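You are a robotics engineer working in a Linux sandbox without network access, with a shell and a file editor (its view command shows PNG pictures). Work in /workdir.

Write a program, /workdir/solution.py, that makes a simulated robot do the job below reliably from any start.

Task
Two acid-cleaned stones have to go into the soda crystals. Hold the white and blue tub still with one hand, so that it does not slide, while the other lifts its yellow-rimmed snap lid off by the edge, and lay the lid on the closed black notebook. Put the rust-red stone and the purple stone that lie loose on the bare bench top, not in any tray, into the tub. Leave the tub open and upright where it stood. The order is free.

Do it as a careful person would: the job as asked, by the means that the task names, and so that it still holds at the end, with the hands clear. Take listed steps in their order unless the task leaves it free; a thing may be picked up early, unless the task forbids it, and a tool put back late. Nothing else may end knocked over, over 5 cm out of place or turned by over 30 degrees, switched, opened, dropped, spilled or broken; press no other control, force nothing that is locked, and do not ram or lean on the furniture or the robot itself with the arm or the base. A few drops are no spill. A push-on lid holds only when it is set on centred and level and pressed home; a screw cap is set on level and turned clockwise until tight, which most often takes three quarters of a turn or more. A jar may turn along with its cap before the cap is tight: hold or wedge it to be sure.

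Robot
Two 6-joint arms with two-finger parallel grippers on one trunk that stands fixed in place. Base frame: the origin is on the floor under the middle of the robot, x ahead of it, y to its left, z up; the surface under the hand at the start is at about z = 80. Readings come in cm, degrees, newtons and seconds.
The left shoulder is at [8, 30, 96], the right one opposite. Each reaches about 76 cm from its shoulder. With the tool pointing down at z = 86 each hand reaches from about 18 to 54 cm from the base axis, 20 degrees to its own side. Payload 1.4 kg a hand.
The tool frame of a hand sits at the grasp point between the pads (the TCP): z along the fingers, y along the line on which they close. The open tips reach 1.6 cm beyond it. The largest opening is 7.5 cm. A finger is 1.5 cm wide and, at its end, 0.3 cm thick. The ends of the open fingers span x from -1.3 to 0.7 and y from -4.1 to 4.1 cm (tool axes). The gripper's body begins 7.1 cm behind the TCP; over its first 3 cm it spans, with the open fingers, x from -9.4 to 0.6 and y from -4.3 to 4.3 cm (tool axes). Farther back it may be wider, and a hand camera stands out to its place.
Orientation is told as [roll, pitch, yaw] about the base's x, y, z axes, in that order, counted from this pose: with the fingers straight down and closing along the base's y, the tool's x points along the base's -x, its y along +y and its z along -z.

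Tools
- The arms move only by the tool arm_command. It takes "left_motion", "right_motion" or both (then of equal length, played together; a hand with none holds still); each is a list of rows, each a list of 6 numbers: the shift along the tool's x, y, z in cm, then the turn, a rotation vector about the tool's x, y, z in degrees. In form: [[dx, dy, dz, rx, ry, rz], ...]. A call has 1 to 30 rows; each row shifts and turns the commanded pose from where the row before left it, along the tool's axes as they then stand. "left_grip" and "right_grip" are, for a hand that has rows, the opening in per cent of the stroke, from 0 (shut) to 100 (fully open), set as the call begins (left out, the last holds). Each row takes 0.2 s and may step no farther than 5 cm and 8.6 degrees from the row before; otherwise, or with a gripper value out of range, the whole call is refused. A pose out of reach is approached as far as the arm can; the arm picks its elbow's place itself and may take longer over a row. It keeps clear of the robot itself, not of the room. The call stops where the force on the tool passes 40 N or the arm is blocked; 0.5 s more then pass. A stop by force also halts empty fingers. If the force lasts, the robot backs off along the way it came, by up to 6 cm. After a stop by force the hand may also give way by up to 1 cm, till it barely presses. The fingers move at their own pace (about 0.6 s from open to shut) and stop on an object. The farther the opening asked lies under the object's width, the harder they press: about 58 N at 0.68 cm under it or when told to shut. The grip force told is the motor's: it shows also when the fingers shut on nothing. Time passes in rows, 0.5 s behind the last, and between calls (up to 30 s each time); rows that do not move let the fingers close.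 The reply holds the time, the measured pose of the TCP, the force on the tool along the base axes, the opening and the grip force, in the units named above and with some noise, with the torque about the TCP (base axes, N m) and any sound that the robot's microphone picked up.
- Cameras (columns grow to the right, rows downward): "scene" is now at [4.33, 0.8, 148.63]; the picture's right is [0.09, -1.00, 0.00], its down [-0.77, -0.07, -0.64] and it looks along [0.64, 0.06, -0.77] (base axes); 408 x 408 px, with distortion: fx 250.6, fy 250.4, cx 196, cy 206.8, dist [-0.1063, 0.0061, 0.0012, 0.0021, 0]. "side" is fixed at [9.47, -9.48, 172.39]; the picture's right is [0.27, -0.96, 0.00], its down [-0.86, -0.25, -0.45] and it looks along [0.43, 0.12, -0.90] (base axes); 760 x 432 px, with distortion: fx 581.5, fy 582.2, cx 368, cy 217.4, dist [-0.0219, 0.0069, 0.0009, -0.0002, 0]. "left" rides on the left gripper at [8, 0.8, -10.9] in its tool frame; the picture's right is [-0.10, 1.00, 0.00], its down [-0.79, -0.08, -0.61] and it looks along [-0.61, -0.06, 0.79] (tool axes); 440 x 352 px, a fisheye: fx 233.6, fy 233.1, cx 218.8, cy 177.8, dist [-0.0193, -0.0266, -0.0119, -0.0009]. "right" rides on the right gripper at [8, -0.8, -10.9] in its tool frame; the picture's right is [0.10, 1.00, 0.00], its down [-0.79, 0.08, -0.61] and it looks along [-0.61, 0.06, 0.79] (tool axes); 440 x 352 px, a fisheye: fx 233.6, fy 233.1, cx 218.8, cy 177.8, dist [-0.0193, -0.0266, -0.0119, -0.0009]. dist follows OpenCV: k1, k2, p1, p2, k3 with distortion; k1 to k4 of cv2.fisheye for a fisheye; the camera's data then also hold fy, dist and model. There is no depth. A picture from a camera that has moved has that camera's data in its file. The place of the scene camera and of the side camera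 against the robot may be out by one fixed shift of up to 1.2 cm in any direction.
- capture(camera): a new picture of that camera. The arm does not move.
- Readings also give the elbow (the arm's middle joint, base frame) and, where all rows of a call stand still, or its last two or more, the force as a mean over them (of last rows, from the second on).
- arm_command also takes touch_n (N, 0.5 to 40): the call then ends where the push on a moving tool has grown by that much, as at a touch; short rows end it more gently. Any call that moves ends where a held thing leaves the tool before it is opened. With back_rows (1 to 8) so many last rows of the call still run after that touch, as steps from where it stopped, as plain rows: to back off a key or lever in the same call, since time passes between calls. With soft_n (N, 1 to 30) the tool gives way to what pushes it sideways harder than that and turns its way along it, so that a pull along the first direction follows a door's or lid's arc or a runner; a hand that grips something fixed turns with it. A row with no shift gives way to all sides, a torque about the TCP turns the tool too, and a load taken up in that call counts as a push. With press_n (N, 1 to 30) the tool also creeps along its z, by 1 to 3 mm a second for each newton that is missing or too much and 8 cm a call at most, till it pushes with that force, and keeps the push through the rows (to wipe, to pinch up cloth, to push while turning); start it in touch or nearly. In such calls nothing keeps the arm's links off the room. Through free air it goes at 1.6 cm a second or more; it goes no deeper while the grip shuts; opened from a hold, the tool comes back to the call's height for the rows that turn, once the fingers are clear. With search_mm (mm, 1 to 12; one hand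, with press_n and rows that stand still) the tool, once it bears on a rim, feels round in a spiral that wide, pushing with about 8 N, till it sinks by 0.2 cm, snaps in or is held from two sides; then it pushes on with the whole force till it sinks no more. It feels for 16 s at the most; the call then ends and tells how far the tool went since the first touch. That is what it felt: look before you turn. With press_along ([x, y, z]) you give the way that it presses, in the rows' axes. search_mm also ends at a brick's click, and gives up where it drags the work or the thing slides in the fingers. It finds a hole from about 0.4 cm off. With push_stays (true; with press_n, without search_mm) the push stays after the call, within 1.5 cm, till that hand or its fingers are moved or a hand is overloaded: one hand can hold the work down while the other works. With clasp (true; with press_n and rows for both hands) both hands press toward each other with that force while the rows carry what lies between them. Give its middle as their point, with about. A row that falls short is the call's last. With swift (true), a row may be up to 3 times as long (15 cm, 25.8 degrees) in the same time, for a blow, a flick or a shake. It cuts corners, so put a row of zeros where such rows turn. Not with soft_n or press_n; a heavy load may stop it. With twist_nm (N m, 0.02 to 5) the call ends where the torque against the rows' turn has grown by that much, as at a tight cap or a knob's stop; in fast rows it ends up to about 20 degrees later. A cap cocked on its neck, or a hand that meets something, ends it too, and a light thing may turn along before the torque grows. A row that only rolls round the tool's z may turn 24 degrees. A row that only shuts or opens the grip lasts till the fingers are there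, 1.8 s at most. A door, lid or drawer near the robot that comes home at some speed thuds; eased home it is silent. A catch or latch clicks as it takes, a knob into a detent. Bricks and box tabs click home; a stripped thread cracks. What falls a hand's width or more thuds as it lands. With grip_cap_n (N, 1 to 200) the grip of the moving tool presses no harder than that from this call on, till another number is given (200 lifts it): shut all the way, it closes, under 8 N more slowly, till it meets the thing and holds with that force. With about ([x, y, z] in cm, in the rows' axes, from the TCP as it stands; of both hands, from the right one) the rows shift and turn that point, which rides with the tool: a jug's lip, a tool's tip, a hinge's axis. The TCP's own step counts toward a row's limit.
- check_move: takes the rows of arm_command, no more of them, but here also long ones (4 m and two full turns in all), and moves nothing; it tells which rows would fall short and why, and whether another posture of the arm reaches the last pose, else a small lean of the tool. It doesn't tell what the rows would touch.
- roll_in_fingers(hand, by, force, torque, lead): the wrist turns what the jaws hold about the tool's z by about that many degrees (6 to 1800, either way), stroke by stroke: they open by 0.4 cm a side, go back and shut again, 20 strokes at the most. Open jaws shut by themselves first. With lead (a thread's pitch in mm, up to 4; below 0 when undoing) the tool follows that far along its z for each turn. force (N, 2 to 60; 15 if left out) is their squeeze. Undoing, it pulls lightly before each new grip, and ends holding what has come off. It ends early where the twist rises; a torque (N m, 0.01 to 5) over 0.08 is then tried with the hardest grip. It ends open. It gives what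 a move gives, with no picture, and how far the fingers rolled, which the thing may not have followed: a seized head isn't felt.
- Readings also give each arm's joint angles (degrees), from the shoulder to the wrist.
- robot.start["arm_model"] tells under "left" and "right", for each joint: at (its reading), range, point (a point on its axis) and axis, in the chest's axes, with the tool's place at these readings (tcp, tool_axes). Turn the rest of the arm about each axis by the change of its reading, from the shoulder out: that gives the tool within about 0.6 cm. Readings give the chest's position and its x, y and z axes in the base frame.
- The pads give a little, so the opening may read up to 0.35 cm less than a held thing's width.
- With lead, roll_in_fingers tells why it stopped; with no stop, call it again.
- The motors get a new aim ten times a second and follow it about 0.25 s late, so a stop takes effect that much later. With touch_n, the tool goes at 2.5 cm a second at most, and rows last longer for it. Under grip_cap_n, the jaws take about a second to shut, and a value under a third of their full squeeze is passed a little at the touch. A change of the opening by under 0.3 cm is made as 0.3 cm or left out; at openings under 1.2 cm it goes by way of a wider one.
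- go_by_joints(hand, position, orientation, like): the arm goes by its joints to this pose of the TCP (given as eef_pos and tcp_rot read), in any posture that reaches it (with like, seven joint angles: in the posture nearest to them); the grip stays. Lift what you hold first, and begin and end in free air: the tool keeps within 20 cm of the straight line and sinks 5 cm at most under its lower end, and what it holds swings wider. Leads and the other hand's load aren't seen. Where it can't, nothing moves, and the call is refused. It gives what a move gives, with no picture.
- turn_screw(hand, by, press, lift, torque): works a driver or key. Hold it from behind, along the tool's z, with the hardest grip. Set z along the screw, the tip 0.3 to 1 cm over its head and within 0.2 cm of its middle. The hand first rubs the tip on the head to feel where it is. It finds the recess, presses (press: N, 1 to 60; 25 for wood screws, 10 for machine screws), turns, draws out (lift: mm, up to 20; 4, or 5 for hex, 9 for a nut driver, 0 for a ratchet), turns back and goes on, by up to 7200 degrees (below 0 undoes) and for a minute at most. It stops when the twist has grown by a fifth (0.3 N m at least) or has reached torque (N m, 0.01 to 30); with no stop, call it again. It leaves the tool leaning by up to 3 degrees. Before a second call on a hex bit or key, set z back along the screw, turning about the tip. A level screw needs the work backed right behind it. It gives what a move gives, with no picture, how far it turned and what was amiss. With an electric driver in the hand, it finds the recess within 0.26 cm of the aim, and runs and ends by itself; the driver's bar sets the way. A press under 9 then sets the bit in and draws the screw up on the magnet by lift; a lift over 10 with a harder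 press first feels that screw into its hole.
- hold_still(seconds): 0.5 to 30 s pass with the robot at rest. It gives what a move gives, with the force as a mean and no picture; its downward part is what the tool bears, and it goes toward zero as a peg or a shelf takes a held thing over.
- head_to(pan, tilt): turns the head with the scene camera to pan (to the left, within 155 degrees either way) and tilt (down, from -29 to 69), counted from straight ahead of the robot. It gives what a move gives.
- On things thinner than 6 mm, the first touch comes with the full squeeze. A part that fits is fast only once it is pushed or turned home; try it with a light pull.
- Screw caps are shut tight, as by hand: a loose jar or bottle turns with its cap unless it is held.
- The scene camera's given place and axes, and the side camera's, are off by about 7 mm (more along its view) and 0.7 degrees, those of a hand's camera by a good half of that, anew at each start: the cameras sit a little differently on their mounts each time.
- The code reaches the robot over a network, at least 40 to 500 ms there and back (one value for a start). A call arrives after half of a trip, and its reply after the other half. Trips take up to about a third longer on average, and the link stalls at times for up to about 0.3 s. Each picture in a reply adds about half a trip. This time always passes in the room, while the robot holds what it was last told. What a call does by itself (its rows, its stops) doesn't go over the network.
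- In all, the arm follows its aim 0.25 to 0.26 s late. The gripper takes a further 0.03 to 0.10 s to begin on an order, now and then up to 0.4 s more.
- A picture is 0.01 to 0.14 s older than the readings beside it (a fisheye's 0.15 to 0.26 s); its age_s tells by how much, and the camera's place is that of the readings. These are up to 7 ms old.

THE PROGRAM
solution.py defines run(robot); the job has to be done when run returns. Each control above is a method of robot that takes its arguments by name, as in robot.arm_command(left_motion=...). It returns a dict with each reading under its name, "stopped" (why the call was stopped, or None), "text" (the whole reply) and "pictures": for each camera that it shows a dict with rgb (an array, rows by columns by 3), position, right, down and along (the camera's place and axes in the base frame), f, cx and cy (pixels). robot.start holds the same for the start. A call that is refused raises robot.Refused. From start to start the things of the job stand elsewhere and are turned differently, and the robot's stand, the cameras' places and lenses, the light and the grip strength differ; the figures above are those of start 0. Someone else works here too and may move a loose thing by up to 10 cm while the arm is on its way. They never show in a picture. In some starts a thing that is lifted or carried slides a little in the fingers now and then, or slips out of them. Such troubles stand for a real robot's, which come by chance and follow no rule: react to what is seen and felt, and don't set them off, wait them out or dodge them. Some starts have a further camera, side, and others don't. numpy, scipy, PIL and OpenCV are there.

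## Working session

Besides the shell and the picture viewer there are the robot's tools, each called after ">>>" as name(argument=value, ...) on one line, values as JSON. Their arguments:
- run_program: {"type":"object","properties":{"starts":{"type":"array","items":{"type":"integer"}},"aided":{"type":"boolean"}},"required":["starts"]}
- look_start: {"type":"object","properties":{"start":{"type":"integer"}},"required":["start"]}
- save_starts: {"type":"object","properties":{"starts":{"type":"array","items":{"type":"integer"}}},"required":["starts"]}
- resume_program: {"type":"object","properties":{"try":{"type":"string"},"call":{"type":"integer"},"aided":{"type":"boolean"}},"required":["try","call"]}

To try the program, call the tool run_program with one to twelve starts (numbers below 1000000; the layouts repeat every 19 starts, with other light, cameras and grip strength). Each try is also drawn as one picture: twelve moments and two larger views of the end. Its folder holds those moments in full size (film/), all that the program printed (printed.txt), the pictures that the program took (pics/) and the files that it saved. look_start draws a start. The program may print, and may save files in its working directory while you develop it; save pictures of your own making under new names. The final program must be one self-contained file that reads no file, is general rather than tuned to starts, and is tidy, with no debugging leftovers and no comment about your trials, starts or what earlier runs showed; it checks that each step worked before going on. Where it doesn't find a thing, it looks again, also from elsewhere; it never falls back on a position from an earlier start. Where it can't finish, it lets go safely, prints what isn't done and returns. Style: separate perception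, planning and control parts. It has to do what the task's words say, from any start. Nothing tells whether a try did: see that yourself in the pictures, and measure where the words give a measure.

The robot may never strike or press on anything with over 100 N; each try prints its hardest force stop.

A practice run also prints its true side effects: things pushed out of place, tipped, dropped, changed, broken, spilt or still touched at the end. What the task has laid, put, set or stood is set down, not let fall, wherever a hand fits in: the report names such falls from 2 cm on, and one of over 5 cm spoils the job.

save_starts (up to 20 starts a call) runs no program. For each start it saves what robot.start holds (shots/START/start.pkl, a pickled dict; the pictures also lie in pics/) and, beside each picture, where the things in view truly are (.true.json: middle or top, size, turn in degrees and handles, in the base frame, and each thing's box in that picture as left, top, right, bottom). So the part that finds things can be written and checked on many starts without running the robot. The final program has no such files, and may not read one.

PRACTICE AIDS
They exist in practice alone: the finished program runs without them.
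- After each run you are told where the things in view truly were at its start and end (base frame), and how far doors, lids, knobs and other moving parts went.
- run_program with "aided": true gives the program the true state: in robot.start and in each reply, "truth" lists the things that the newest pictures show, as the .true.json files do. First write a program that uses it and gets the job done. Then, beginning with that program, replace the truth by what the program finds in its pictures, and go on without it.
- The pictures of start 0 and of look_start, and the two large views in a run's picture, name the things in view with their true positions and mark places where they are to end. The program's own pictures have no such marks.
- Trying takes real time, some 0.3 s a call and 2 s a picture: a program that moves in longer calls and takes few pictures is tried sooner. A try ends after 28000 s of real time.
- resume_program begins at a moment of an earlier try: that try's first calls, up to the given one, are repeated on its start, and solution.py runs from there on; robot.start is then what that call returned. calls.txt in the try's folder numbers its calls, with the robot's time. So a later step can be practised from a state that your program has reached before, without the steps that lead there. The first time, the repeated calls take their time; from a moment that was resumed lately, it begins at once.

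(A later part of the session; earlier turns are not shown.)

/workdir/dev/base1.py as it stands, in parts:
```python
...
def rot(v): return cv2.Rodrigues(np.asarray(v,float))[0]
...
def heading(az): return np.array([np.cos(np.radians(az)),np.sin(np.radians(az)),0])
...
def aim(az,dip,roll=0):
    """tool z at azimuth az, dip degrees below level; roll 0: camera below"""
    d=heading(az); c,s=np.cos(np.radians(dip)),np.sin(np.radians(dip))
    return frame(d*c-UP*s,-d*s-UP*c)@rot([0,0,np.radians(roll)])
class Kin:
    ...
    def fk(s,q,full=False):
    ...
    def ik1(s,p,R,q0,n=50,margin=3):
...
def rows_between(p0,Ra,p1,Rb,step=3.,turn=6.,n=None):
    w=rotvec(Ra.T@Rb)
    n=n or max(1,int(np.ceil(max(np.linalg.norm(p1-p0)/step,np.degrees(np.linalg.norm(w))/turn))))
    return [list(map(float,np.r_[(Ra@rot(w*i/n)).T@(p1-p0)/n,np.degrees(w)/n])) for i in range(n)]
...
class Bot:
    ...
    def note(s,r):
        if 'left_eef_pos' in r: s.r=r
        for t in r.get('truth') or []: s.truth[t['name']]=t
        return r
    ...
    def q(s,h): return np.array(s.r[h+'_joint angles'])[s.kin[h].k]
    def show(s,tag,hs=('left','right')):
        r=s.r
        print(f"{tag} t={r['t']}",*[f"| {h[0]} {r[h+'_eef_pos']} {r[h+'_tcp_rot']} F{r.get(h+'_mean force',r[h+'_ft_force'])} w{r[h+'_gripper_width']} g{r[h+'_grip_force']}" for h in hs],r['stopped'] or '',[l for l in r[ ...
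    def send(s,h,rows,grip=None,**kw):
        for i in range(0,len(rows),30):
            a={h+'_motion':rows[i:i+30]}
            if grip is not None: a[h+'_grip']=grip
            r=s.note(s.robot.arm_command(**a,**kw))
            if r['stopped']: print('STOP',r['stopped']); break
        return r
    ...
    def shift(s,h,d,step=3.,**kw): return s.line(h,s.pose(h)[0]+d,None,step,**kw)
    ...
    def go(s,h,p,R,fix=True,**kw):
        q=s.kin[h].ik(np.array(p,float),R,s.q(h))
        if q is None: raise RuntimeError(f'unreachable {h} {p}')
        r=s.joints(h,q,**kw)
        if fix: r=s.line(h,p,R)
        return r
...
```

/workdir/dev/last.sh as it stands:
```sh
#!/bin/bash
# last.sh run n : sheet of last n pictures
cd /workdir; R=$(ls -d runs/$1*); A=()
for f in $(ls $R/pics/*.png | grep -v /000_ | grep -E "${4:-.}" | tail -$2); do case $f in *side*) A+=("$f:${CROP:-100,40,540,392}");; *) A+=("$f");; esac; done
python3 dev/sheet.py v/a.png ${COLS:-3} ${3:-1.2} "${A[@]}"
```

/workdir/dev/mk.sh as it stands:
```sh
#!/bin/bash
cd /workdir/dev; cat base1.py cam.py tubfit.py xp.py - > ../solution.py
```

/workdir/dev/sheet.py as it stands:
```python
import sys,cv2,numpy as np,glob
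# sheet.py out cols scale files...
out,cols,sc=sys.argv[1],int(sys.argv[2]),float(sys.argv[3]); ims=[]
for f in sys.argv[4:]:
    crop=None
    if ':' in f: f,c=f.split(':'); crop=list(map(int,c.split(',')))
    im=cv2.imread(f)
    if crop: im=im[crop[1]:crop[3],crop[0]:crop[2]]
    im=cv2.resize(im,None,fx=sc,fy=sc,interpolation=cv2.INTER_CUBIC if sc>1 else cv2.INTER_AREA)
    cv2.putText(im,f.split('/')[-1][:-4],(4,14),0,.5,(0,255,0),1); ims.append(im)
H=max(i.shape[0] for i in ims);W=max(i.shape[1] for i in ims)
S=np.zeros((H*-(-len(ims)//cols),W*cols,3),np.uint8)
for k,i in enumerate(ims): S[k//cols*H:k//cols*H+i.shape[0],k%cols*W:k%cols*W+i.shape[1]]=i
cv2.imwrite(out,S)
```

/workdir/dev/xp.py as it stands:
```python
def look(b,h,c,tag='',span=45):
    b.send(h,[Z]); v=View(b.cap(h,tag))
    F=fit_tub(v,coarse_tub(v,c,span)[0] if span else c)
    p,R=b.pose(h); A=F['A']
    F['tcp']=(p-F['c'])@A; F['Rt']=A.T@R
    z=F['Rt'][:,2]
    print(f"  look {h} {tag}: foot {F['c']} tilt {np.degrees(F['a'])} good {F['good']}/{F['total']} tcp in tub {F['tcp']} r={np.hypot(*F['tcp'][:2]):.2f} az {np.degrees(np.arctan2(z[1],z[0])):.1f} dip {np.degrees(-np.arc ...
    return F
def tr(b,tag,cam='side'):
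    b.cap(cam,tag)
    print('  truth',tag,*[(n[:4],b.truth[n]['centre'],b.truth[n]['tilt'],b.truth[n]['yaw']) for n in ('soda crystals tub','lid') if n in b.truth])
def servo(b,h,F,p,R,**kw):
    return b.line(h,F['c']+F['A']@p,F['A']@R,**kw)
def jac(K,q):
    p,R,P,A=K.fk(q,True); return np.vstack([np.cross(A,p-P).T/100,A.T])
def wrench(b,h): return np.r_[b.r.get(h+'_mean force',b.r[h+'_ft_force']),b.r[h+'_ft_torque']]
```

```bash
cd /workdir/dev && cat >> xp.py <<'E'
KP=np.array([80,80,80,10,10,10.])
class Spring:
    def __init__(s,b,h):
        s.b,s.h=b,h; s.K=b.kin[h]; s.q=b.q(h); s.qc=s.q.copy()
    def rows(s,F,M=(0,0,0),n=4,dp=(0,0,0),dr=(0,0,0)):
        p,R=s.K.fk(s.q); R=rot(np.radians(dr))@R; q=s.K.ik1(p+dp,R,s.q,margin=0)[0]
        W=np.r_[F,np.cross(R[:,2]*.014,F)+M]
        qc=q+np.degrees(jac(s.K,q).T@W/KP)
        P=[s.K.fk(s.qc+(qc-s.qc)*u) for u in np.linspace(0,1,n+1)]; s.qc=qc
        return [rows_between(*a,*c,n=1)[0] for a,c in zip(P,P[1:])]
def both(b,l,r,rest=3,**kw):
    x=b.note(b.robot.arm_command(left_motion=l+[Z]*rest,right_motion=r+[Z]*rest,**kw))
    if x['stopped']: print('STOP',x['stopped'])
    if 'short' in x['text'] or 'clear' in x['text']: print(x['text'])
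def pinch_pose(phi,AL,DL,r,hgt,w):
    R=aim(AL,DL,-90); yup=R[:,1]*np.sign(R[2,1])
    return heading(phi)*r+UP*hgt-1.6*R[:,2]+w/2*yup,R
E
./mk.sh <<'E'
def run(robot):
    b=Bot(robot)
    c=np.array([44.2,16.5,80])
    b.shift('left',[0,0,11]); b.shift('right',[0,0,11])
    AR,DR=45,28; AL,DL,PH=-42,20,152
    Rr=aim(AR,DR)
    b.go('left',[42,35,106],aim(-20,45,-30),fix=False)
    b.go('right',c-heading(AR)*14+UP*17,Rr)
    F=look(b,'right',c)
    servo(b,'right',F,-heading(AR)*8+UP*9,Rr); F=look(b,'right',F['c'],span=15)
    servo(b,'right',F,-heading(AR)*6.5+UP*7.5,Rr); F=look(b,'right',F['c'],span=0)
    p,Rl=pinch_pose(PH,AL,DL,10,14,2.2)
    b.go('left',c+p,Rl,grip=30); G=look(b,'left',c); print(b.q('left'))
    for r,hh in ((7.5,9.8),(6.2,9.6),(5.4,9.6),(5.3,9.6)):
        p,Rl=pinch_pose(PH,AL,DL,r,hh,2.2); print(p)
        servo(b,'left',G,p,Rl); G=look(b,'left',G['c'],span=15 if r>7 else 0); print('   ',b.truth['soda crystals tub']['centre'])
    b.send('left',[Z]*5,grip=0); b.show('shut'); G=look(b,'left',G['c'],span=0); tr(b,'shut')
    F=look(b,'right',F['c'],span=10)
    servo(b,'right',F,-heading(AR)*4.9+UP*7.5,Rr); F=look(b,'right',F['c'],span=0); b.show('V'); tr(b,'V')
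E
```

```text
(no output)
```

>>> run_program(starts=[0], aided=true)

```text
start 0: the program ran to its end; ended at 43 s after 39 calls; force stops 0; side effects: soda tub is still touched; soda tub/cap is still touched; picture: runs/010_start0/film.png
truly, at the start (base frame, cm): soda crystals tub middle [44.2, 16.5, 85.4], turned 25.0 degrees; field-found jasper middle [51.2, 4.4, 81.4], turned -169.0 degrees; field-found fluorite middle [54.9, -4.7, 81.4], turned 132.0 degrees; lid middle [44.2, 16.5, 90.6], turned 25.0 degrees; notebook middle [47.0, 40.0, 80.6], turned -90.0 degrees; microfibre cloth middle [48.1, -50.1, 80.3], its own corners [[31.5, -33.1, 80.3], [31.3, -65.5, 80.4], [63.6, -66.3, 80.3], [63.8, -34.0, 80.5]], 100% lying open; nail brush middle [66.0, -36.0, 81.7], turned -80.0 degrees; green stilbite note middle [66.2, 33.4, 80.8], its own corners [[64.0, 36.4, 80.8], [63.9, 30.6, 80.8], [69.1, 31.7, 80.8], [68.8, 35.5, 80.8]], 100% lying open; peach stilbite on basalt middle [66.8, 33.2, 82.0], turned -90.0 degrees; green bismuth note middle [67.4, 27.0, 80.8], its own corners [[65.1, 29.3, 80.9], [64.6, 25.1, 80.8], [69.8, 24.3, 80.8], [69.6, 29.8, 80.8]], 100% lying open; bismuth crystal middle [67.2, 25.6, 81.6], turned -90.0 degrees; red agate geode middle [66.5, 40.5, 81.9], turned -90.0 degrees; big amethyst cluster middle [66.2, 17.7, 82.9], turned -90.0 degrees; alabaster slab middle [70.9, 27.0, 81.4], turned -90.0 degrees; long dark amethyst middle [70.5, 20.9, 82.4], turned -90.0 degrees; blue agate slice middle [71.4, 36.5, 81.1], turned -90.0 degrees
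truly, at the end (base frame, cm): soda crystals tub middle [45.4, 15.7, 85.6], turned 16.0 degrees; field-found jasper middle [51.2, 4.4, 81.4], turned -169.0 degrees; field-found fluorite middle [54.9, -4.7, 81.4], turned 132.0 degrees; lid middle [45.4, 15.5, 90.8], turned 16.0 degrees; notebook middle [47.0, 40.0, 80.6], turned -90.0 degrees; big amethyst cluster middle [66.2, 17.7, 82.9], turned -90.0 degrees; bismuth crystal middle [67.2, 25.6, 81.6], turned -90.0 degrees; pale amethyst middle [70.9, 15.9, 82.9], turned -90.0 degrees; green bismuth note middle [67.4, 27.0, 80.8], its own corners [[65.1, 29.3, 80.9], [64.6, 25.1, 80.8], [69.8, 24.3, 80.8], [69.6, 29.8, 80.8]], 100% lying open; long dark amethyst middle [70.5, 20.9, 82.4], turned -90.0 degrees; porcelain streak plate middle [69.0, -2.0, 80.3], turned -90.0 degrees; green stilbite note middle [66.2, 33.4, 80.8], its own corners [[64.0, 36.4, 80.8], [63.9, 30.6, 80.8], [69.1, 31.7, 80.8], [68.8, 35.5, 80.8]], 100% lying open; peach stilbite on basalt middle [66.8, 33.2, 82.0], turned -90.0 degrees; small dark amethyst middle [73.3, 15.1, 81.8], turned -90.0 degrees; alabaster slab middle [70.9, 27.0, 81.4], turned -90.0 degrees; green magnesite note middle [72.3, 28.1, 80.8], its own corners [[69.3, 30.3, 80.9], [70.0, 25.6, 80.8], [74.0, 24.8, 80.8], [74.9, 30.7, 80.8]], 100% lying open
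  look right : foot [44.6  17.94 82.43] tilt [-0.03  1.04] good 89/147 tcp in tub [-10.6  -11.31  14.6 ] r=15.50 az 44.5 dip 26.9
  look right : foot [43.91 17.47 82.7 ] tilt [ 3.87 -2.78] good 113/126 tcp in tub [-4.45 -4.67  9.65] r=6.45 az 44.9 dip 33.2
  look right : foot [43.52 17.51 82.67] tilt [ 3.92 -2.63] good 106/123 tcp in tub [-3.85 -4.25  8.06] r=5.74 az 44.7 dip 27.4
  look left : foot [44.82 15.85 78.56] tilt [0.29 1.18] good 243/289 tcp in tub [-10.81   6.02  16.81] r=12.37 az -42.1 dip 18.7
[-15.7 -15.5 158.8 -19.1  37.   61.7]
[-7.46  4.28 11.38]
  look left : foot [44.96 15.98 78.63] tilt [0.49 0.81] good 105/143 tcp in tub [-7.81  4.19 11.24] r=8.86 az -42.3 dip 20.1
    [44.2, 16.5, 85.4]
[-6.31  3.67 11.18]
  look left : foot [44.97 16.01 78.64] tilt [0.5  0.85] good 103/143 tcp in tub [-6.55  3.58 11.07] r=7.47 az -42.4 dip 20.2
    [44.2, 16.5, 85.4]
[-5.61  3.29 11.18]
  look left : foot [45.32 15.86 78.64] tilt [0.53 0.83] good 104/142 tcp in tub [-6.04  3.42 11.06] r=6.94 az -41.8 dip 20.3
    [44.5, 16.4, 85.4]
[-5.52  3.24 11.18]
  look left : foot [45.79 15.63 78.65] tilt [0.6  0.84] good 104/142 tcp in tub [-5.93  3.58 11.05] r=6.93 az -42.0 dip 20.2
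    [45.0, 16.1, 85.4]
shut t=36.2 | l [40.26, 19.04, 90.34] [-70.1, -0.3, 48.0] F[-2.05, 0.45, 1.19] w0.96 g57.7 | r [39.31, 12.72, 90.23] [2.8, -67.2, 42.1] F[0.4, 0.63, 2.03] w7.5 g0.0  
  look left : foot [45.74 15.05 78.77] tilt [2.02 1.29] good 84/143 tcp in tub [-5.74  4.39 11.3 ] r=7.23 az -42.1 dip 17.6
  truth shut ('soda', [45.0, 15.4, 85.5], 2, 15.0) ('lid', [45.1, 15.3, 90.7], 2, 15.0)
  look right : foot [45.19 17.84 83.47] tilt [ 3.93 -3.55] good 59/124 tcp in tub [-5.44 -4.63  7.45] r=7.15 az 45.0 dip 28.1
  look right : foot [45.55 17.95 83.69] tilt [ 9.87 -4.33] good 57/123 tcp in tub [-4.19 -3.76  6.82] r=5.63 az 42.0 dip 34.1
V t=42.2 | l [40.58, 19.14, 90.53] [-70.4, -0.8, 48.6] F[-2.54, 0.47, 2.15] w0.93 g58.0 | r [40.88, 13.11, 89.43] [-0.2, -65.8, 44.6] F[-3.34, -4.29, 0.69] w7.5 g0.2  
  truth V ('soda', [45.4, 15.7, 85.6], 3, 16.0) ('lid', [45.4, 15.5, 90.8], 3, 16.0)
```

```bash
cd /workdir; dev/last.sh 010 6 1.1; tail -3 runs/010*/calls.txt
```

```text
37 42.2 s arm_command
38 42.5 s capture
39 43.0 s capture
```

View /workdir/v/a.png

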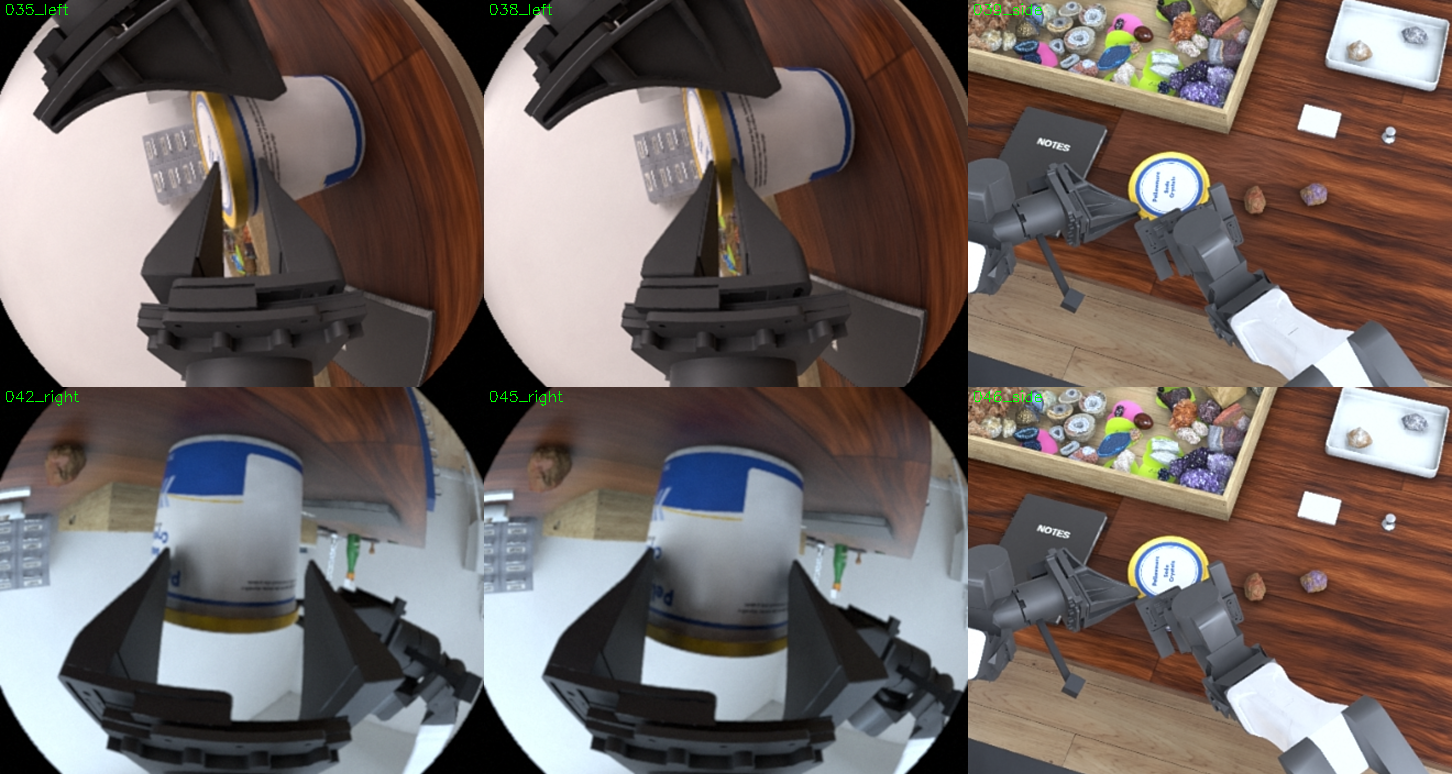

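```bash
cd /workdir/dev && ./mk.sh <<'E'
def run(robot):
    b=Bot(robot); d=heading(45)
    L,R=Spring(b,'left'),Spring(b,'right')
    def step(P,F,D,T=0,**kw):
        both(b,L.rows(-d*P+UP*F),R.rows(d*(P+T)-UP*D),**kw); b.show(f'P{P} F{F}'); tr(b,'','left')
    step(3,0,0); step(6,0,0); step(6,0,0,right_grip=88,grip_cap_n=12) if 0 else None
    b.send('right',[Z]*3,grip=93); b.show('sq')
    for F in (2,4,6,8,10,12,14):
        step(max(6,.8*F),F,F+1,1)
        if b.truth['lid']['centre'][2]-b.truth['soda crystals tub']['centre'][2]>6: break
    tr(b,'end')
E
```

```text
(no output)
```

>>> resume_program(try="010_start0", call=37, aided=true)

```text
start 0: the program ran to its end; ended at 70 s after 20 calls; force stops 0; side effects: soda tub was pushed out of place; soda tub is still touched; soda tub/cap is still touched; picture: runs/011_start0/film.png
truly, at the start (base frame, cm): soda crystals tub middle [44.2, 16.5, 85.4], turned 25.0 degrees; field-found jasper middle [51.2, 4.4, 81.4], turned -169.0 degrees; field-found fluorite middle [54.9, -4.7, 81.4], turned 132.0 degrees; lid middle [44.2, 16.5, 90.6], turned 25.0 degrees; notebook middle [47.0, 40.0, 80.6], turned -90.0 degrees; microfibre cloth middle [48.1, -50.1, 80.3], its own corners [[31.5, -33.1, 80.3], [31.3, -65.5, 80.4], [63.6, -66.3, 80.3], [63.8, -34.0, 80.5]], 100% lying open; nail brush middle [66.0, -36.0, 81.7], turned -80.0 degrees; green stilbite note middle [66.2, 33.4, 80.8], its own corners [[64.0, 36.4, 80.8], [63.9, 30.6, 80.8], [69.1, 31.7, 80.8], [68.8, 35.5, 80.8]], 100% lying open; peach stilbite on basalt middle [66.8, 33.2, 82.0], turned -90.0 degrees; green bismuth note middle [67.4, 27.0, 80.8], its own corners [[65.1, 29.3, 80.9], [64.6, 25.1, 80.8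], [69.8, 24.3, 80.8], [69.6, 29.8, 80.8]], 100% lying open; bismuth crystal middle [67.2, 25.6, 81.6], turned -90.0 degrees; red agate geode middle [66.5, 40.5, 81.9], turned -90.0 degrees; big amethyst cluster middle [66.2, 17.7, 82.9], turned -90.0 degrees; alabaster slab middle [70.9, 27.0, 81.4], turned -90.0 degrees; long dark amethyst middle [70.5, 20.9, 82.4], turned -90.0 degrees; blue agate slice middle [71.4, 36.5, 81.1], turned -90.0 degrees
truly, at the end (base frame, cm): soda crystals tub middle [43.5, 14.9, 86.6], turned 19.0 degrees; field-found jasper middle [51.2, 4.4, 81.4], turned -169.0 degrees; field-found fluorite middle [54.9, -4.7, 81.4], turned 132.0 degrees; lid middle [44.3, 13.7, 91.6], turned 19.0 degrees; big amethyst cluster middle [66.2, 17.7, 82.9], turned -90.0 degrees; notebook middle [47.0, 40.0, 80.6], turned -90.0 degrees; porcelain streak plate middle [69.0, -2.0, 80.3], turned -90.0 degrees; pale amethyst middle [70.9, 15.9, 82.9], turned -90.0 degrees; bismuth crystal middle [67.2, 25.6, 81.6], turned -90.0 degrees; green bismuth note middle [67.4, 27.0, 80.8], its own corners [[65.1, 29.3, 80.9], [64.6, 25.1, 80.8], [69.8, 24.3, 80.8], [69.6, 29.8, 80.8]], 100% lying open; long dark amethyst middle [70.5, 20.9, 82.4], turned -90.0 degrees; small dark amethyst middle [73.3, 15.1, 81.8], turned -90.0 degrees; peach stilbite on basalt middle [66.8, 33.2, 82.0], turned -90.0 degrees; green stilbite note middle [66.2, 33.4, 80.8], its own corners [[64.0, 36.4, 80.8], [63.9, 30.6, 80.8], [69.1, 31.7, 80.8], [68.8, 35.5, 80.8]], 100% lying open; alabaster slab middle [70.9, 27.0, 81.4], turned -90.0 degrees; green magnesite note middle [72.3, 28.1, 80.8], its own corners [[69.3, 30.3, 80.9], [70.0, 25.6, 80.8], [74.0, 24.8, 80.8],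 [74.9, 30.7, 80.8]], 100% lying open
.12, 89.47] [-0.5, -65.6, 44.7] F[-3.31, -4.42, 1.07] w7.5 g0.1  
  truth  ('soda', [45.4, 15.7, 85.6], 3, 16.0) ('lid', [45.6, 15.4, 90.9], 3, 16.0)
P6 F0 t=47.2 | l [40.63, 18.99, 90.74] [-70.9, -0.9, 47.9] F[3.83, 5.04, 0.22] w0.93 g58.1 | r [41.3, 13.11, 89.53] [-0.5, -65.9, 44.6] F[-5.54, -6.9, 1.52] w7.5 g0.0  
  truth  ('soda', [45.5, 15.8, 85.7], 4, 16.0) ('lid', [45.6, 15.5, 90.9], 4, 16.0)
sq t=49.4 | l [40.79, 19.07, 90.8] [-71.1, -1.4, 48.2] F[3.54, 4.93, 0.63] w0.93 g58.0 | r [41.29, 13.09, 89.48] [-0.7, -65.7, 44.7] F[-5.43, -6.9, 1.44] w6.88 g3.8  
P6 F2 t=51.7 | l [40.85, 18.94, 91.0] [-71.4, -2.0, 47.8] F[3.16, 3.66, -2.37] w0.9 g58.1 | r [41.32, 13.11, 89.03] [-0.9, -65.2, 45.1] F[-5.49, -6.43, 2.78] w6.82 g1.9  
  truth  ('soda', [45.8, 16.1, 85.8], 6, 17.0) ('lid', [45.9, 15.5, 91.1], 6, 17.0)
P6 F4 t=54.4 | l [40.56, 18.47, 91.55] [-72.6, -2.1, 46.0] F[3.4, 2.41, -1.61] w0.87 g57.7 | r [40.89, 13.13, 87.94] [-0.3, -63.7, 45.4] F[-3.37, -4.05, 1.81] w6.82 g0.9  
  truth  ('soda', [45.2, 16.0, 86.1], 10, 18.0) ('lid', [45.6, 15.1, 91.3], 10, 18.0)
P6 F6 t=57.3 | l [40.22, 18.1, 91.72] [-73.0, -1.7, 44.6] F[1.53, 1.95, -2.54] w0.87 g57.8 | r [40.35, 12.8, 86.79] [-0.3, -61.4, 45.8] F[-1.74, -1.49, 2.19] w6.82 g0.3  
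  truth  ('soda', [44.7, 15.5, 86.1], 11, 17.0) ('lid', [45.2, 14.6, 91.3], 11, 18.0)
P6.4 F8 t=60.1 | l [39.92, 17.84, 91.87] [-73.4, -1.3, 43.6] F[1.6, 1.41, -3.92] w0.87 g58.6 | r [39.86, 12.36, 85.71] [-0.5, -59.3, 46.2] F[-1.24, -0.78, 2.74] w6.82 g0.9  
  truth  ('soda', [44.2, 15.2, 86.2], 12, 17.0) ('lid', [44.8, 14.2, 91.3], 12, 17.0)
P8.0 F10 t=62.9 | l [39.76, 17.6, 92.33] [-74.4, -1.5, 42.6] F[3.17, 2.57, -4.5] w0.84 g57.5 | r [39.74, 11.72, 84.64] [-1.8, -57.3, 46.7] F[-1.71, -1.84, 4.14] w6.82 g0.0  
  truth  ('soda', [44.0, 15.1, 86.5], 14, 17.0) ('lid', [44.6, 14.0, 91.6], 14, 17.0)
P9.600000000000001 F12 t=65.6 | l [39.45, 17.23, 92.57] [-75.0, -1.2, 41.4] F[2.1, 4.18, -4.46] w0.84 g57.2 | r [39.72, 11.22, 83.91] [-2.4, -56.0, 46.8] F[-2.45, -2.93, 4.83] w6.82 g0.9  
  truth  ('soda', [43.6, 14.9, 86.6], 15, 19.0) ('lid', [44.4, 13.8, 91.7], 15, 19.0)
P11.200000000000001 F14 t=68.4 | l [39.33, 17.16, 92.61] [-75.1, -1.2, 41.0] F[2.93, 4.03, -5.56] w0.84 g57.7 | r [39.69, 11.09, 83.75] [-2.1, -55.8, 46.5] F[-3.09, -3.43, 5.35] w7.1 g0.2  
  truth  ('soda', [43.5, 14.9, 86.6], 16, 19.0) ('lid', [44.3, 13.7, 91.6], 16, 19.0)
  truth end ('soda', [43.5, 14.9, 86.6], 16, 19.0) ('lid', [44.3, 13.7, 91.6], 16, 19.0)
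```

```bash
cd /workdir; dev/last.sh 011 6 1.0
```

```text
(no output)
```

View /workdir/v/a.png

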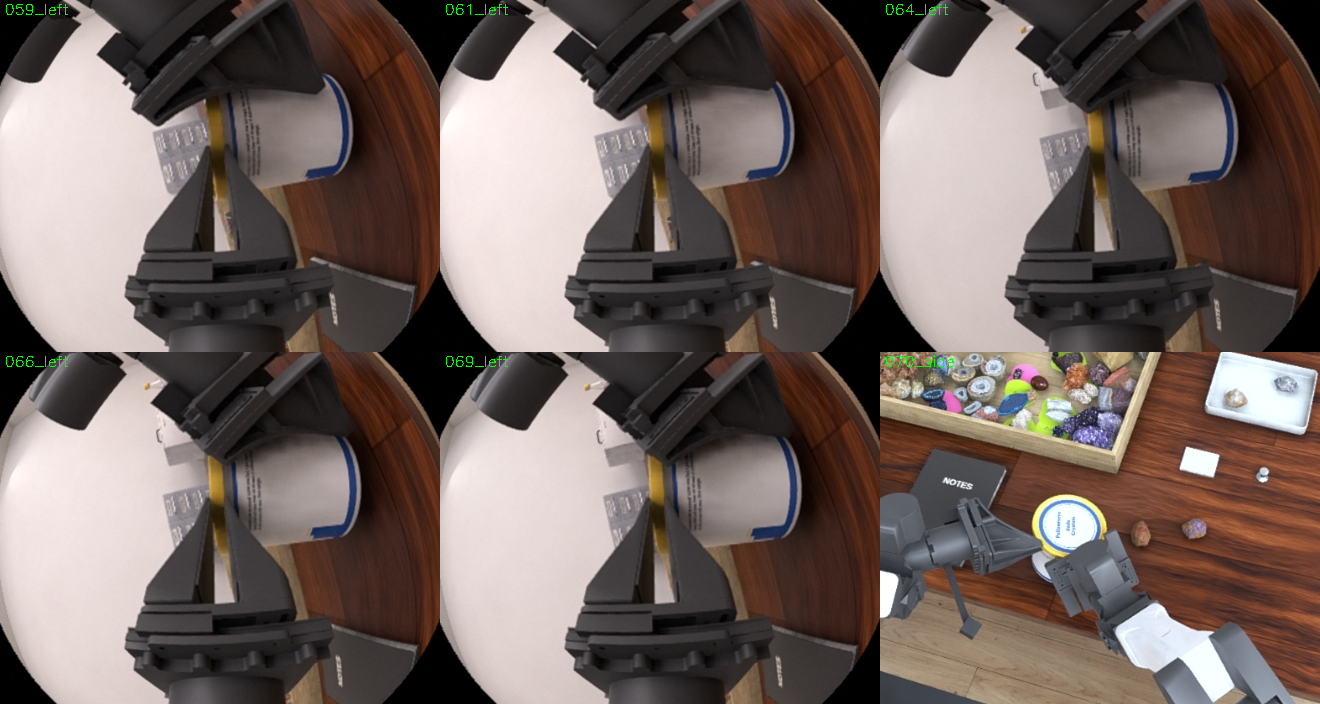

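```bash
cd /workdir; ls; ls dev runs; cat dev/base1.py; cat dev/xp.py; cat dev/mk.sh dev/last.sh
```

```text
crop.py
dev
mont.py
pics
runs
shots
solution.py
start0
tbl.py
v
dev:
base0.py
base1.py
cam.py
kin.py
last.sh
mk.sh
sheet.py
stat.py
t1.py
t2.py
t3.py
t4.py
tubfit.py
xp.py

runs:
002_start0
003_start0
004_start0
005_start0
006_start0
007_start0
008_start0
009_start0
010_start0
011_start0
import numpy as np, pickle, time, cv2
from scipy.spatial.transform import Rotation as Rot
from scipy.optimize import least_squares
np.set_printoptions(precision=2,suppress=True,linewidth=200)
R0=np.diag([-1.,1.,-1.]); UP=np.array([0,0,1.])
def rot(v): return cv2.Rodrigues(np.asarray(v,float))[0]
def rotvec(R): return Rot.from_matrix(R).as_rotvec()
def from_rpy(r): return Rot.from_euler('xyz',r,degrees=True).as_matrix()@R0
def to_rpy(R): return Rot.from_matrix(R@R0.T).as_euler('xyz',degrees=True)
def unit(v): return np.asarray(v,float)/np.linalg.norm(v)
def heading(az): return np.array([np.cos(np.radians(az)),np.sin(np.radians(az)),0])
def frame(z,x):
    z=unit(z); x=np.array(x,float); x=unit(x-z*(x@z))
    return np.c_[x,np.cross(z,x),z]
def aim(az,dip,roll=0):
    """tool z at azimuth az, dip degrees below level; roll 0: camera below"""
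    d=heading(az); c,s=np.cos(np.radians(dip)),np.sin(np.radians(dip))
    return frame(d*c-UP*s,-d*s-UP*c)@rot([0,0,np.radians(roll)])
class Kin:
    def __init__(s,m,chest=(0,0,96)):
        k=[i for i,a in enumerate(m['axis']) if np.linalg.norm(a)>.5]
        s.k=k
        s.at=np.array(m['at'])[k]; s.rng=np.array(m['range'])[k]
        s.pt=np.array(m['point'])[k]+chest; s.ax=np.array(m['axis'])[k]
        s.ax/=np.linalg.norm(s.ax,axis=1)[:,None]
        s.tcp=np.array(m['tcp'])+chest; s.R=Rot.from_matrix(np.array(m['tool_axes']).T).as_matrix()
    def fk(s,q,full=False):
        R=np.eye(3); t=np.zeros(3); P=[];A=[]
        for i in range(6):
            P.append(R@s.pt[i]+t); A.append(R@s.ax[i])
            r=rot(s.ax[i]*np.radians(q[i]-s.at[i]))
            t=t+R@(s.pt[i]-r@s.pt[i]); R=R@r
        p=R@s.tcp+t
        if full: return p,R@s.R,np.array(P),np.array(A)
        return p,R@s.R
    def ik1(s,p,R,q0,n=50,margin=3):
        q=np.array(q0,float)
        for _ in range(n):
            pp,RR,P,A=s.fk(q,True)
            e=np.r_[p-pp,20*rotvec(R@RR.T)]
            if np.linalg.norm(e)<.02: break
            J=np.vstack([np.cross(A,pp-P).T,20*A.T])
            dq=np.degrees(np.linalg.solve(J.T@J+1.0*np.eye(6),J.T@e))
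            dq*=min(1,20/abs(dq).max())
            q=np.clip(q+dq,s.rng[:,0]+margin,s.rng[:,1]-margin)
        return q,np.linalg.norm(e)
    def ik(s,p,R,q0=None):
        for g in ([] if q0 is None else [q0])+[[0,20,100,0,90,r] for r in (0,90,-90)]:
            q,e=s.ik1(p,R,g)
            if e<.1: return q
def rows_between(p0,Ra,p1,Rb,step=3.,turn=6.,n=None):
    w=rotvec(Ra.T@Rb)
    n=n or max(1,int(np.ceil(max(np.linalg.norm(p1-p0)/step,np.degrees(np.linalg.norm(w))/turn))))
    return [list(map(float,np.r_[(Ra@rot(w*i/n)).T@(p1-p0)/n,np.degrees(w)/n])) for i in range(n)]
Z=[0.]*6
class Bot:
    def __init__(s,robot):
        s.robot=robot; s.r=robot.start; s.log=[]
        m=robot.start.get('arm_model') or MODEL
        s.kin={h:Kin(m[h]) for h in ('left','right')}
        s.truth={}; s.note(robot.start)
    def note(s,r):
        if 'left_eef_pos' in r: s.r=r
        for t in r.get('truth') or []: s.truth[t['name']]=t
        return r
    def pose(s,h): return np.array(s.r[h+'_eef_pos']),from_rpy(s.r[h+'_tcp_rot'])
    def q(s,h): return np.array(s.r[h+'_joint angles'])[s.kin[h].k]
    def show(s,tag,hs=('left','right')):
        r=s.r
        print(f"{tag} t={r['t']}",*[f"| {h[0]} {r[h+'_eef_pos']} {r[h+'_tcp_rot']} F{r.get(h+'_mean force',r[h+'_ft_force'])} w{r[h+'_gripper_width']} g{r[h+'_grip_force']}" for h in hs],r['stopped'] or '',[l for l in r['text'].split('\n') if 'sound' in l or 'hear' in l or 'micro' in l] or '')
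    def send(s,h,rows,grip=None,**kw):
        for i in range(0,len(rows),30):
            a={h+'_motion':rows[i:i+30]}
            if grip is not None: a[h+'_grip']=grip
            r=s.note(s.robot.arm_command(**a,**kw))
            if r['stopped']: print('STOP',r['stopped']); break
        return r
    def line(s,h,p,R=None,step=3.,**kw):
        p0,Ra=s.pose(h)
        return s.send(h,rows_between(p0,Ra,np.array(p,float),Ra if R is None else R,step),**kw)
    def shift(s,h,d,step=3.,**kw): return s.line(h,s.pose(h)[0]+d,None,step,**kw)
    def joints(s,h,q1,**kw):
        q0=s.q(h); K=s.kin[h]; n=2
        while True:
            P=[K.fk(q0+(q1-q0)*u) for u in np.linspace(0,1,n+1)]
            rows=[rows_between(*a,*b,n=1)[0] for a,b in zip(P,P[1:])]
            A=np.array(rows)
            if np.linalg.norm(A[:,:3],axis=1).max()<3.5 and np.linalg.norm(A[:,3:],axis=1).max()<7: break
            n+=1
        return s.send(h,rows,**kw)
    def go(s,h,p,R,fix=True,**kw):
        q=s.kin[h].ik(np.array(p,float),R,s.q(h))
        if q is None: raise RuntimeError(f'unreachable {h} {p}')
        r=s.joints(h,q,**kw)
        if fix: r=s.line(h,p,R)
        return r
    def cap(s,c,tag=''):
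        r=s.note(s.robot.capture(camera=c)); pic=r['pictures'][c]
        s.log.append(dict(tag=tag,cam=c,pic=pic,r={k:v for k,v in s.r.items() if k!='pictures'},truth=r.get('truth')))
        pickle.dump(s.log,open('log.pkl','wb'))
        return pic
MODEL={'left': {'at': [-0.29, 26.53, 0.0, 92.95, 61.02, 89.59, -0.36], 'range': [[-148.0, 173.0], [-88.0, 118.0], [0.0, 0.0], [2.0, 175.0], [-88.0, 88.0], [2.0, 178.0], [-118.0, 118.0]], 'point': [[6.0, 30.0, -4.09], [8.0, 30.01, 0.0], [8.0, 30.01, 0.0], [19.79, 30.07, 23.62], [44.07, 30.19, 16.79], [47.96, 30.21, 9.35], [43.98, 30.17, 5.86]], 'axis': [[0.0, 0.0, -1.0], [-0.0051, 1.0, 0.0], [0.0, 0.0, 0.0], [-0.0051, 1.0, 0.0], [-0.0051, 1.0, 0.0], [1.0, 0.0051, -0.0087], [0.0087, 0.0072, 0.9999]], 'slides': [False, False, False, False, False, False, False], 'tcp': [39.46, 30.08, -7.2], 'tool_axes': [[-1.0, 0.0011, 0.0087], [0.0011, 1.0, -0.0072], [-0.0087, -0.0072, -0.9999]]}, 'right': {'at': [-0.12, 26.76, 0.0, 93.24, 59.47, 89.59, -0.26], 'range': [[-148.0, 173.0], [-88.0, 118.0], [0.0, 0.0], [2.0, 175.0], [-88.0, 88.0], [2.0, 178.0], [-118.0, 118.0]], 'point': [[6.0, -30.0, -4.09], [8.0, -30.0, 0.0], [8.0, -30.0, 0.0], [19.89, -30.03, 23.57], [44.11, -30.08, 16.52], [48.12, -30.09, 9.15], [44.21, -30.06, 5.59]], 'axis': [[0.0, 0.0, 1.0], [0.0021, 1.0, 0.0], [0.0, 0.0, 0.0], [0.0021, 1.0, 0.0], [0.0021, 1.0, 0.0], [-1.0, 0.0021, -0.0092], [0.0092, 0.0071, -0.9999]], 'slides': [False, False, False, False, False, False, False], 'tcp': [39.93, -29.97, -7.55], 'tool_axes': [[-1.0, -0.0023, -0.0092], [-0.0024, 1.0, 0.0071], [0.0092, 0.0071, -0.9999]]}}
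def look(b,h,c,tag='',span=45):
    b.send(h,[Z]); v=View(b.cap(h,tag))
    F=fit_tub(v,coarse_tub(v,c,span)[0] if span else c)
    p,R=b.pose(h); A=F['A']
    F['tcp']=(p-F['c'])@A; F['Rt']=A.T@R
    z=F['Rt'][:,2]
    print(f"  look {h} {tag}: foot {F['c']} tilt {np.degrees(F['a'])} good {F['good']}/{F['total']} tcp in tub {F['tcp']} r={np.hypot(*F['tcp'][:2]):.2f} az {np.degrees(np.arctan2(z[1],z[0])):.1f} dip {np.degrees(-np.arcsin(z[2])):.1f}")
    return F
def tr(b,tag,cam='side'):
    b.cap(cam,tag)
    print('  truth',tag,*[(n[:4],b.truth[n]['centre'],b.truth[n]['tilt'],b.truth[n]['yaw']) for n in ('soda crystals tub','lid') if n in b.truth])
def servo(b,h,F,p,R,**kw):
    return b.line(h,F['c']+F['A']@p,F['A']@R,**kw)
def jac(K,q):
    p,R,P,A=K.fk(q,True); return np.vstack([np.cross(A,p-P).T/100,A.T])
def wrench(b,h): return np.r_[b.r.get(h+'_mean force',b.r[h+'_ft_force']),b.r[h+'_ft_torque']]
KP=np.array([80,80,80,10,10,10.])
class Spring:
    def __init__(s,b,h):
        s.b,s.h=b,h; s.K=b.kin[h]; s.q=b.q(h); s.qc=s.q.copy()
    def rows(s,F,M=(0,0,0),n=4,dp=(0,0,0),dr=(0,0,0)):
        p,R=s.K.fk(s.q); R=rot(np.radians(dr))@R; q=s.K.ik1(p+dp,R,s.q,margin=0)[0]
        W=np.r_[F,np.cross(R[:,2]*.014,F)+M]
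        qc=q+np.degrees(jac(s.K,q).T@W/KP)
        P=[s.K.fk(s.qc+(qc-s.qc)*u) for u in np.linspace(0,1,n+1)]; s.qc=qc
        return [rows_between(*a,*c,n=1)[0] for a,c in zip(P,P[1:])]
def both(b,l,r,rest=3,**kw):
    x=b.note(b.robot.arm_command(left_motion=l+[Z]*rest,right_motion=r+[Z]*rest,**kw))
    if x['stopped']: print('STOP',x['stopped'])
    if 'short' in x['text'] or 'clear' in x['text']: print(x['text'])
def pinch_pose(phi,AL,DL,r,hgt,w):
    R=aim(AL,DL,-90); yup=R[:,1]*np.sign(R[2,1])
    return heading(phi)*r+UP*hgt-1.6*R[:,2]+w/2*yup,R
#!/bin/bash
cd /workdir/dev; cat base1.py cam.py tubfit.py xp.py - > ../solution.py
#!/bin/bash
# last.sh run n : sheet of last n pictures
cd /workdir; R=$(ls -d runs/$1*); A=()
for f in $(ls $R/pics/*.png | grep -v /000_ | grep -E "${4:-.}" | tail -$2); do case $f in *side*) A+=("$f:${CROP:-100,40,540,392}");; *) A+=("$f");; esac; done
python3 dev/sheet.py v/a.png ${COLS:-3} ${3:-1.2} "${A[@]}"
```

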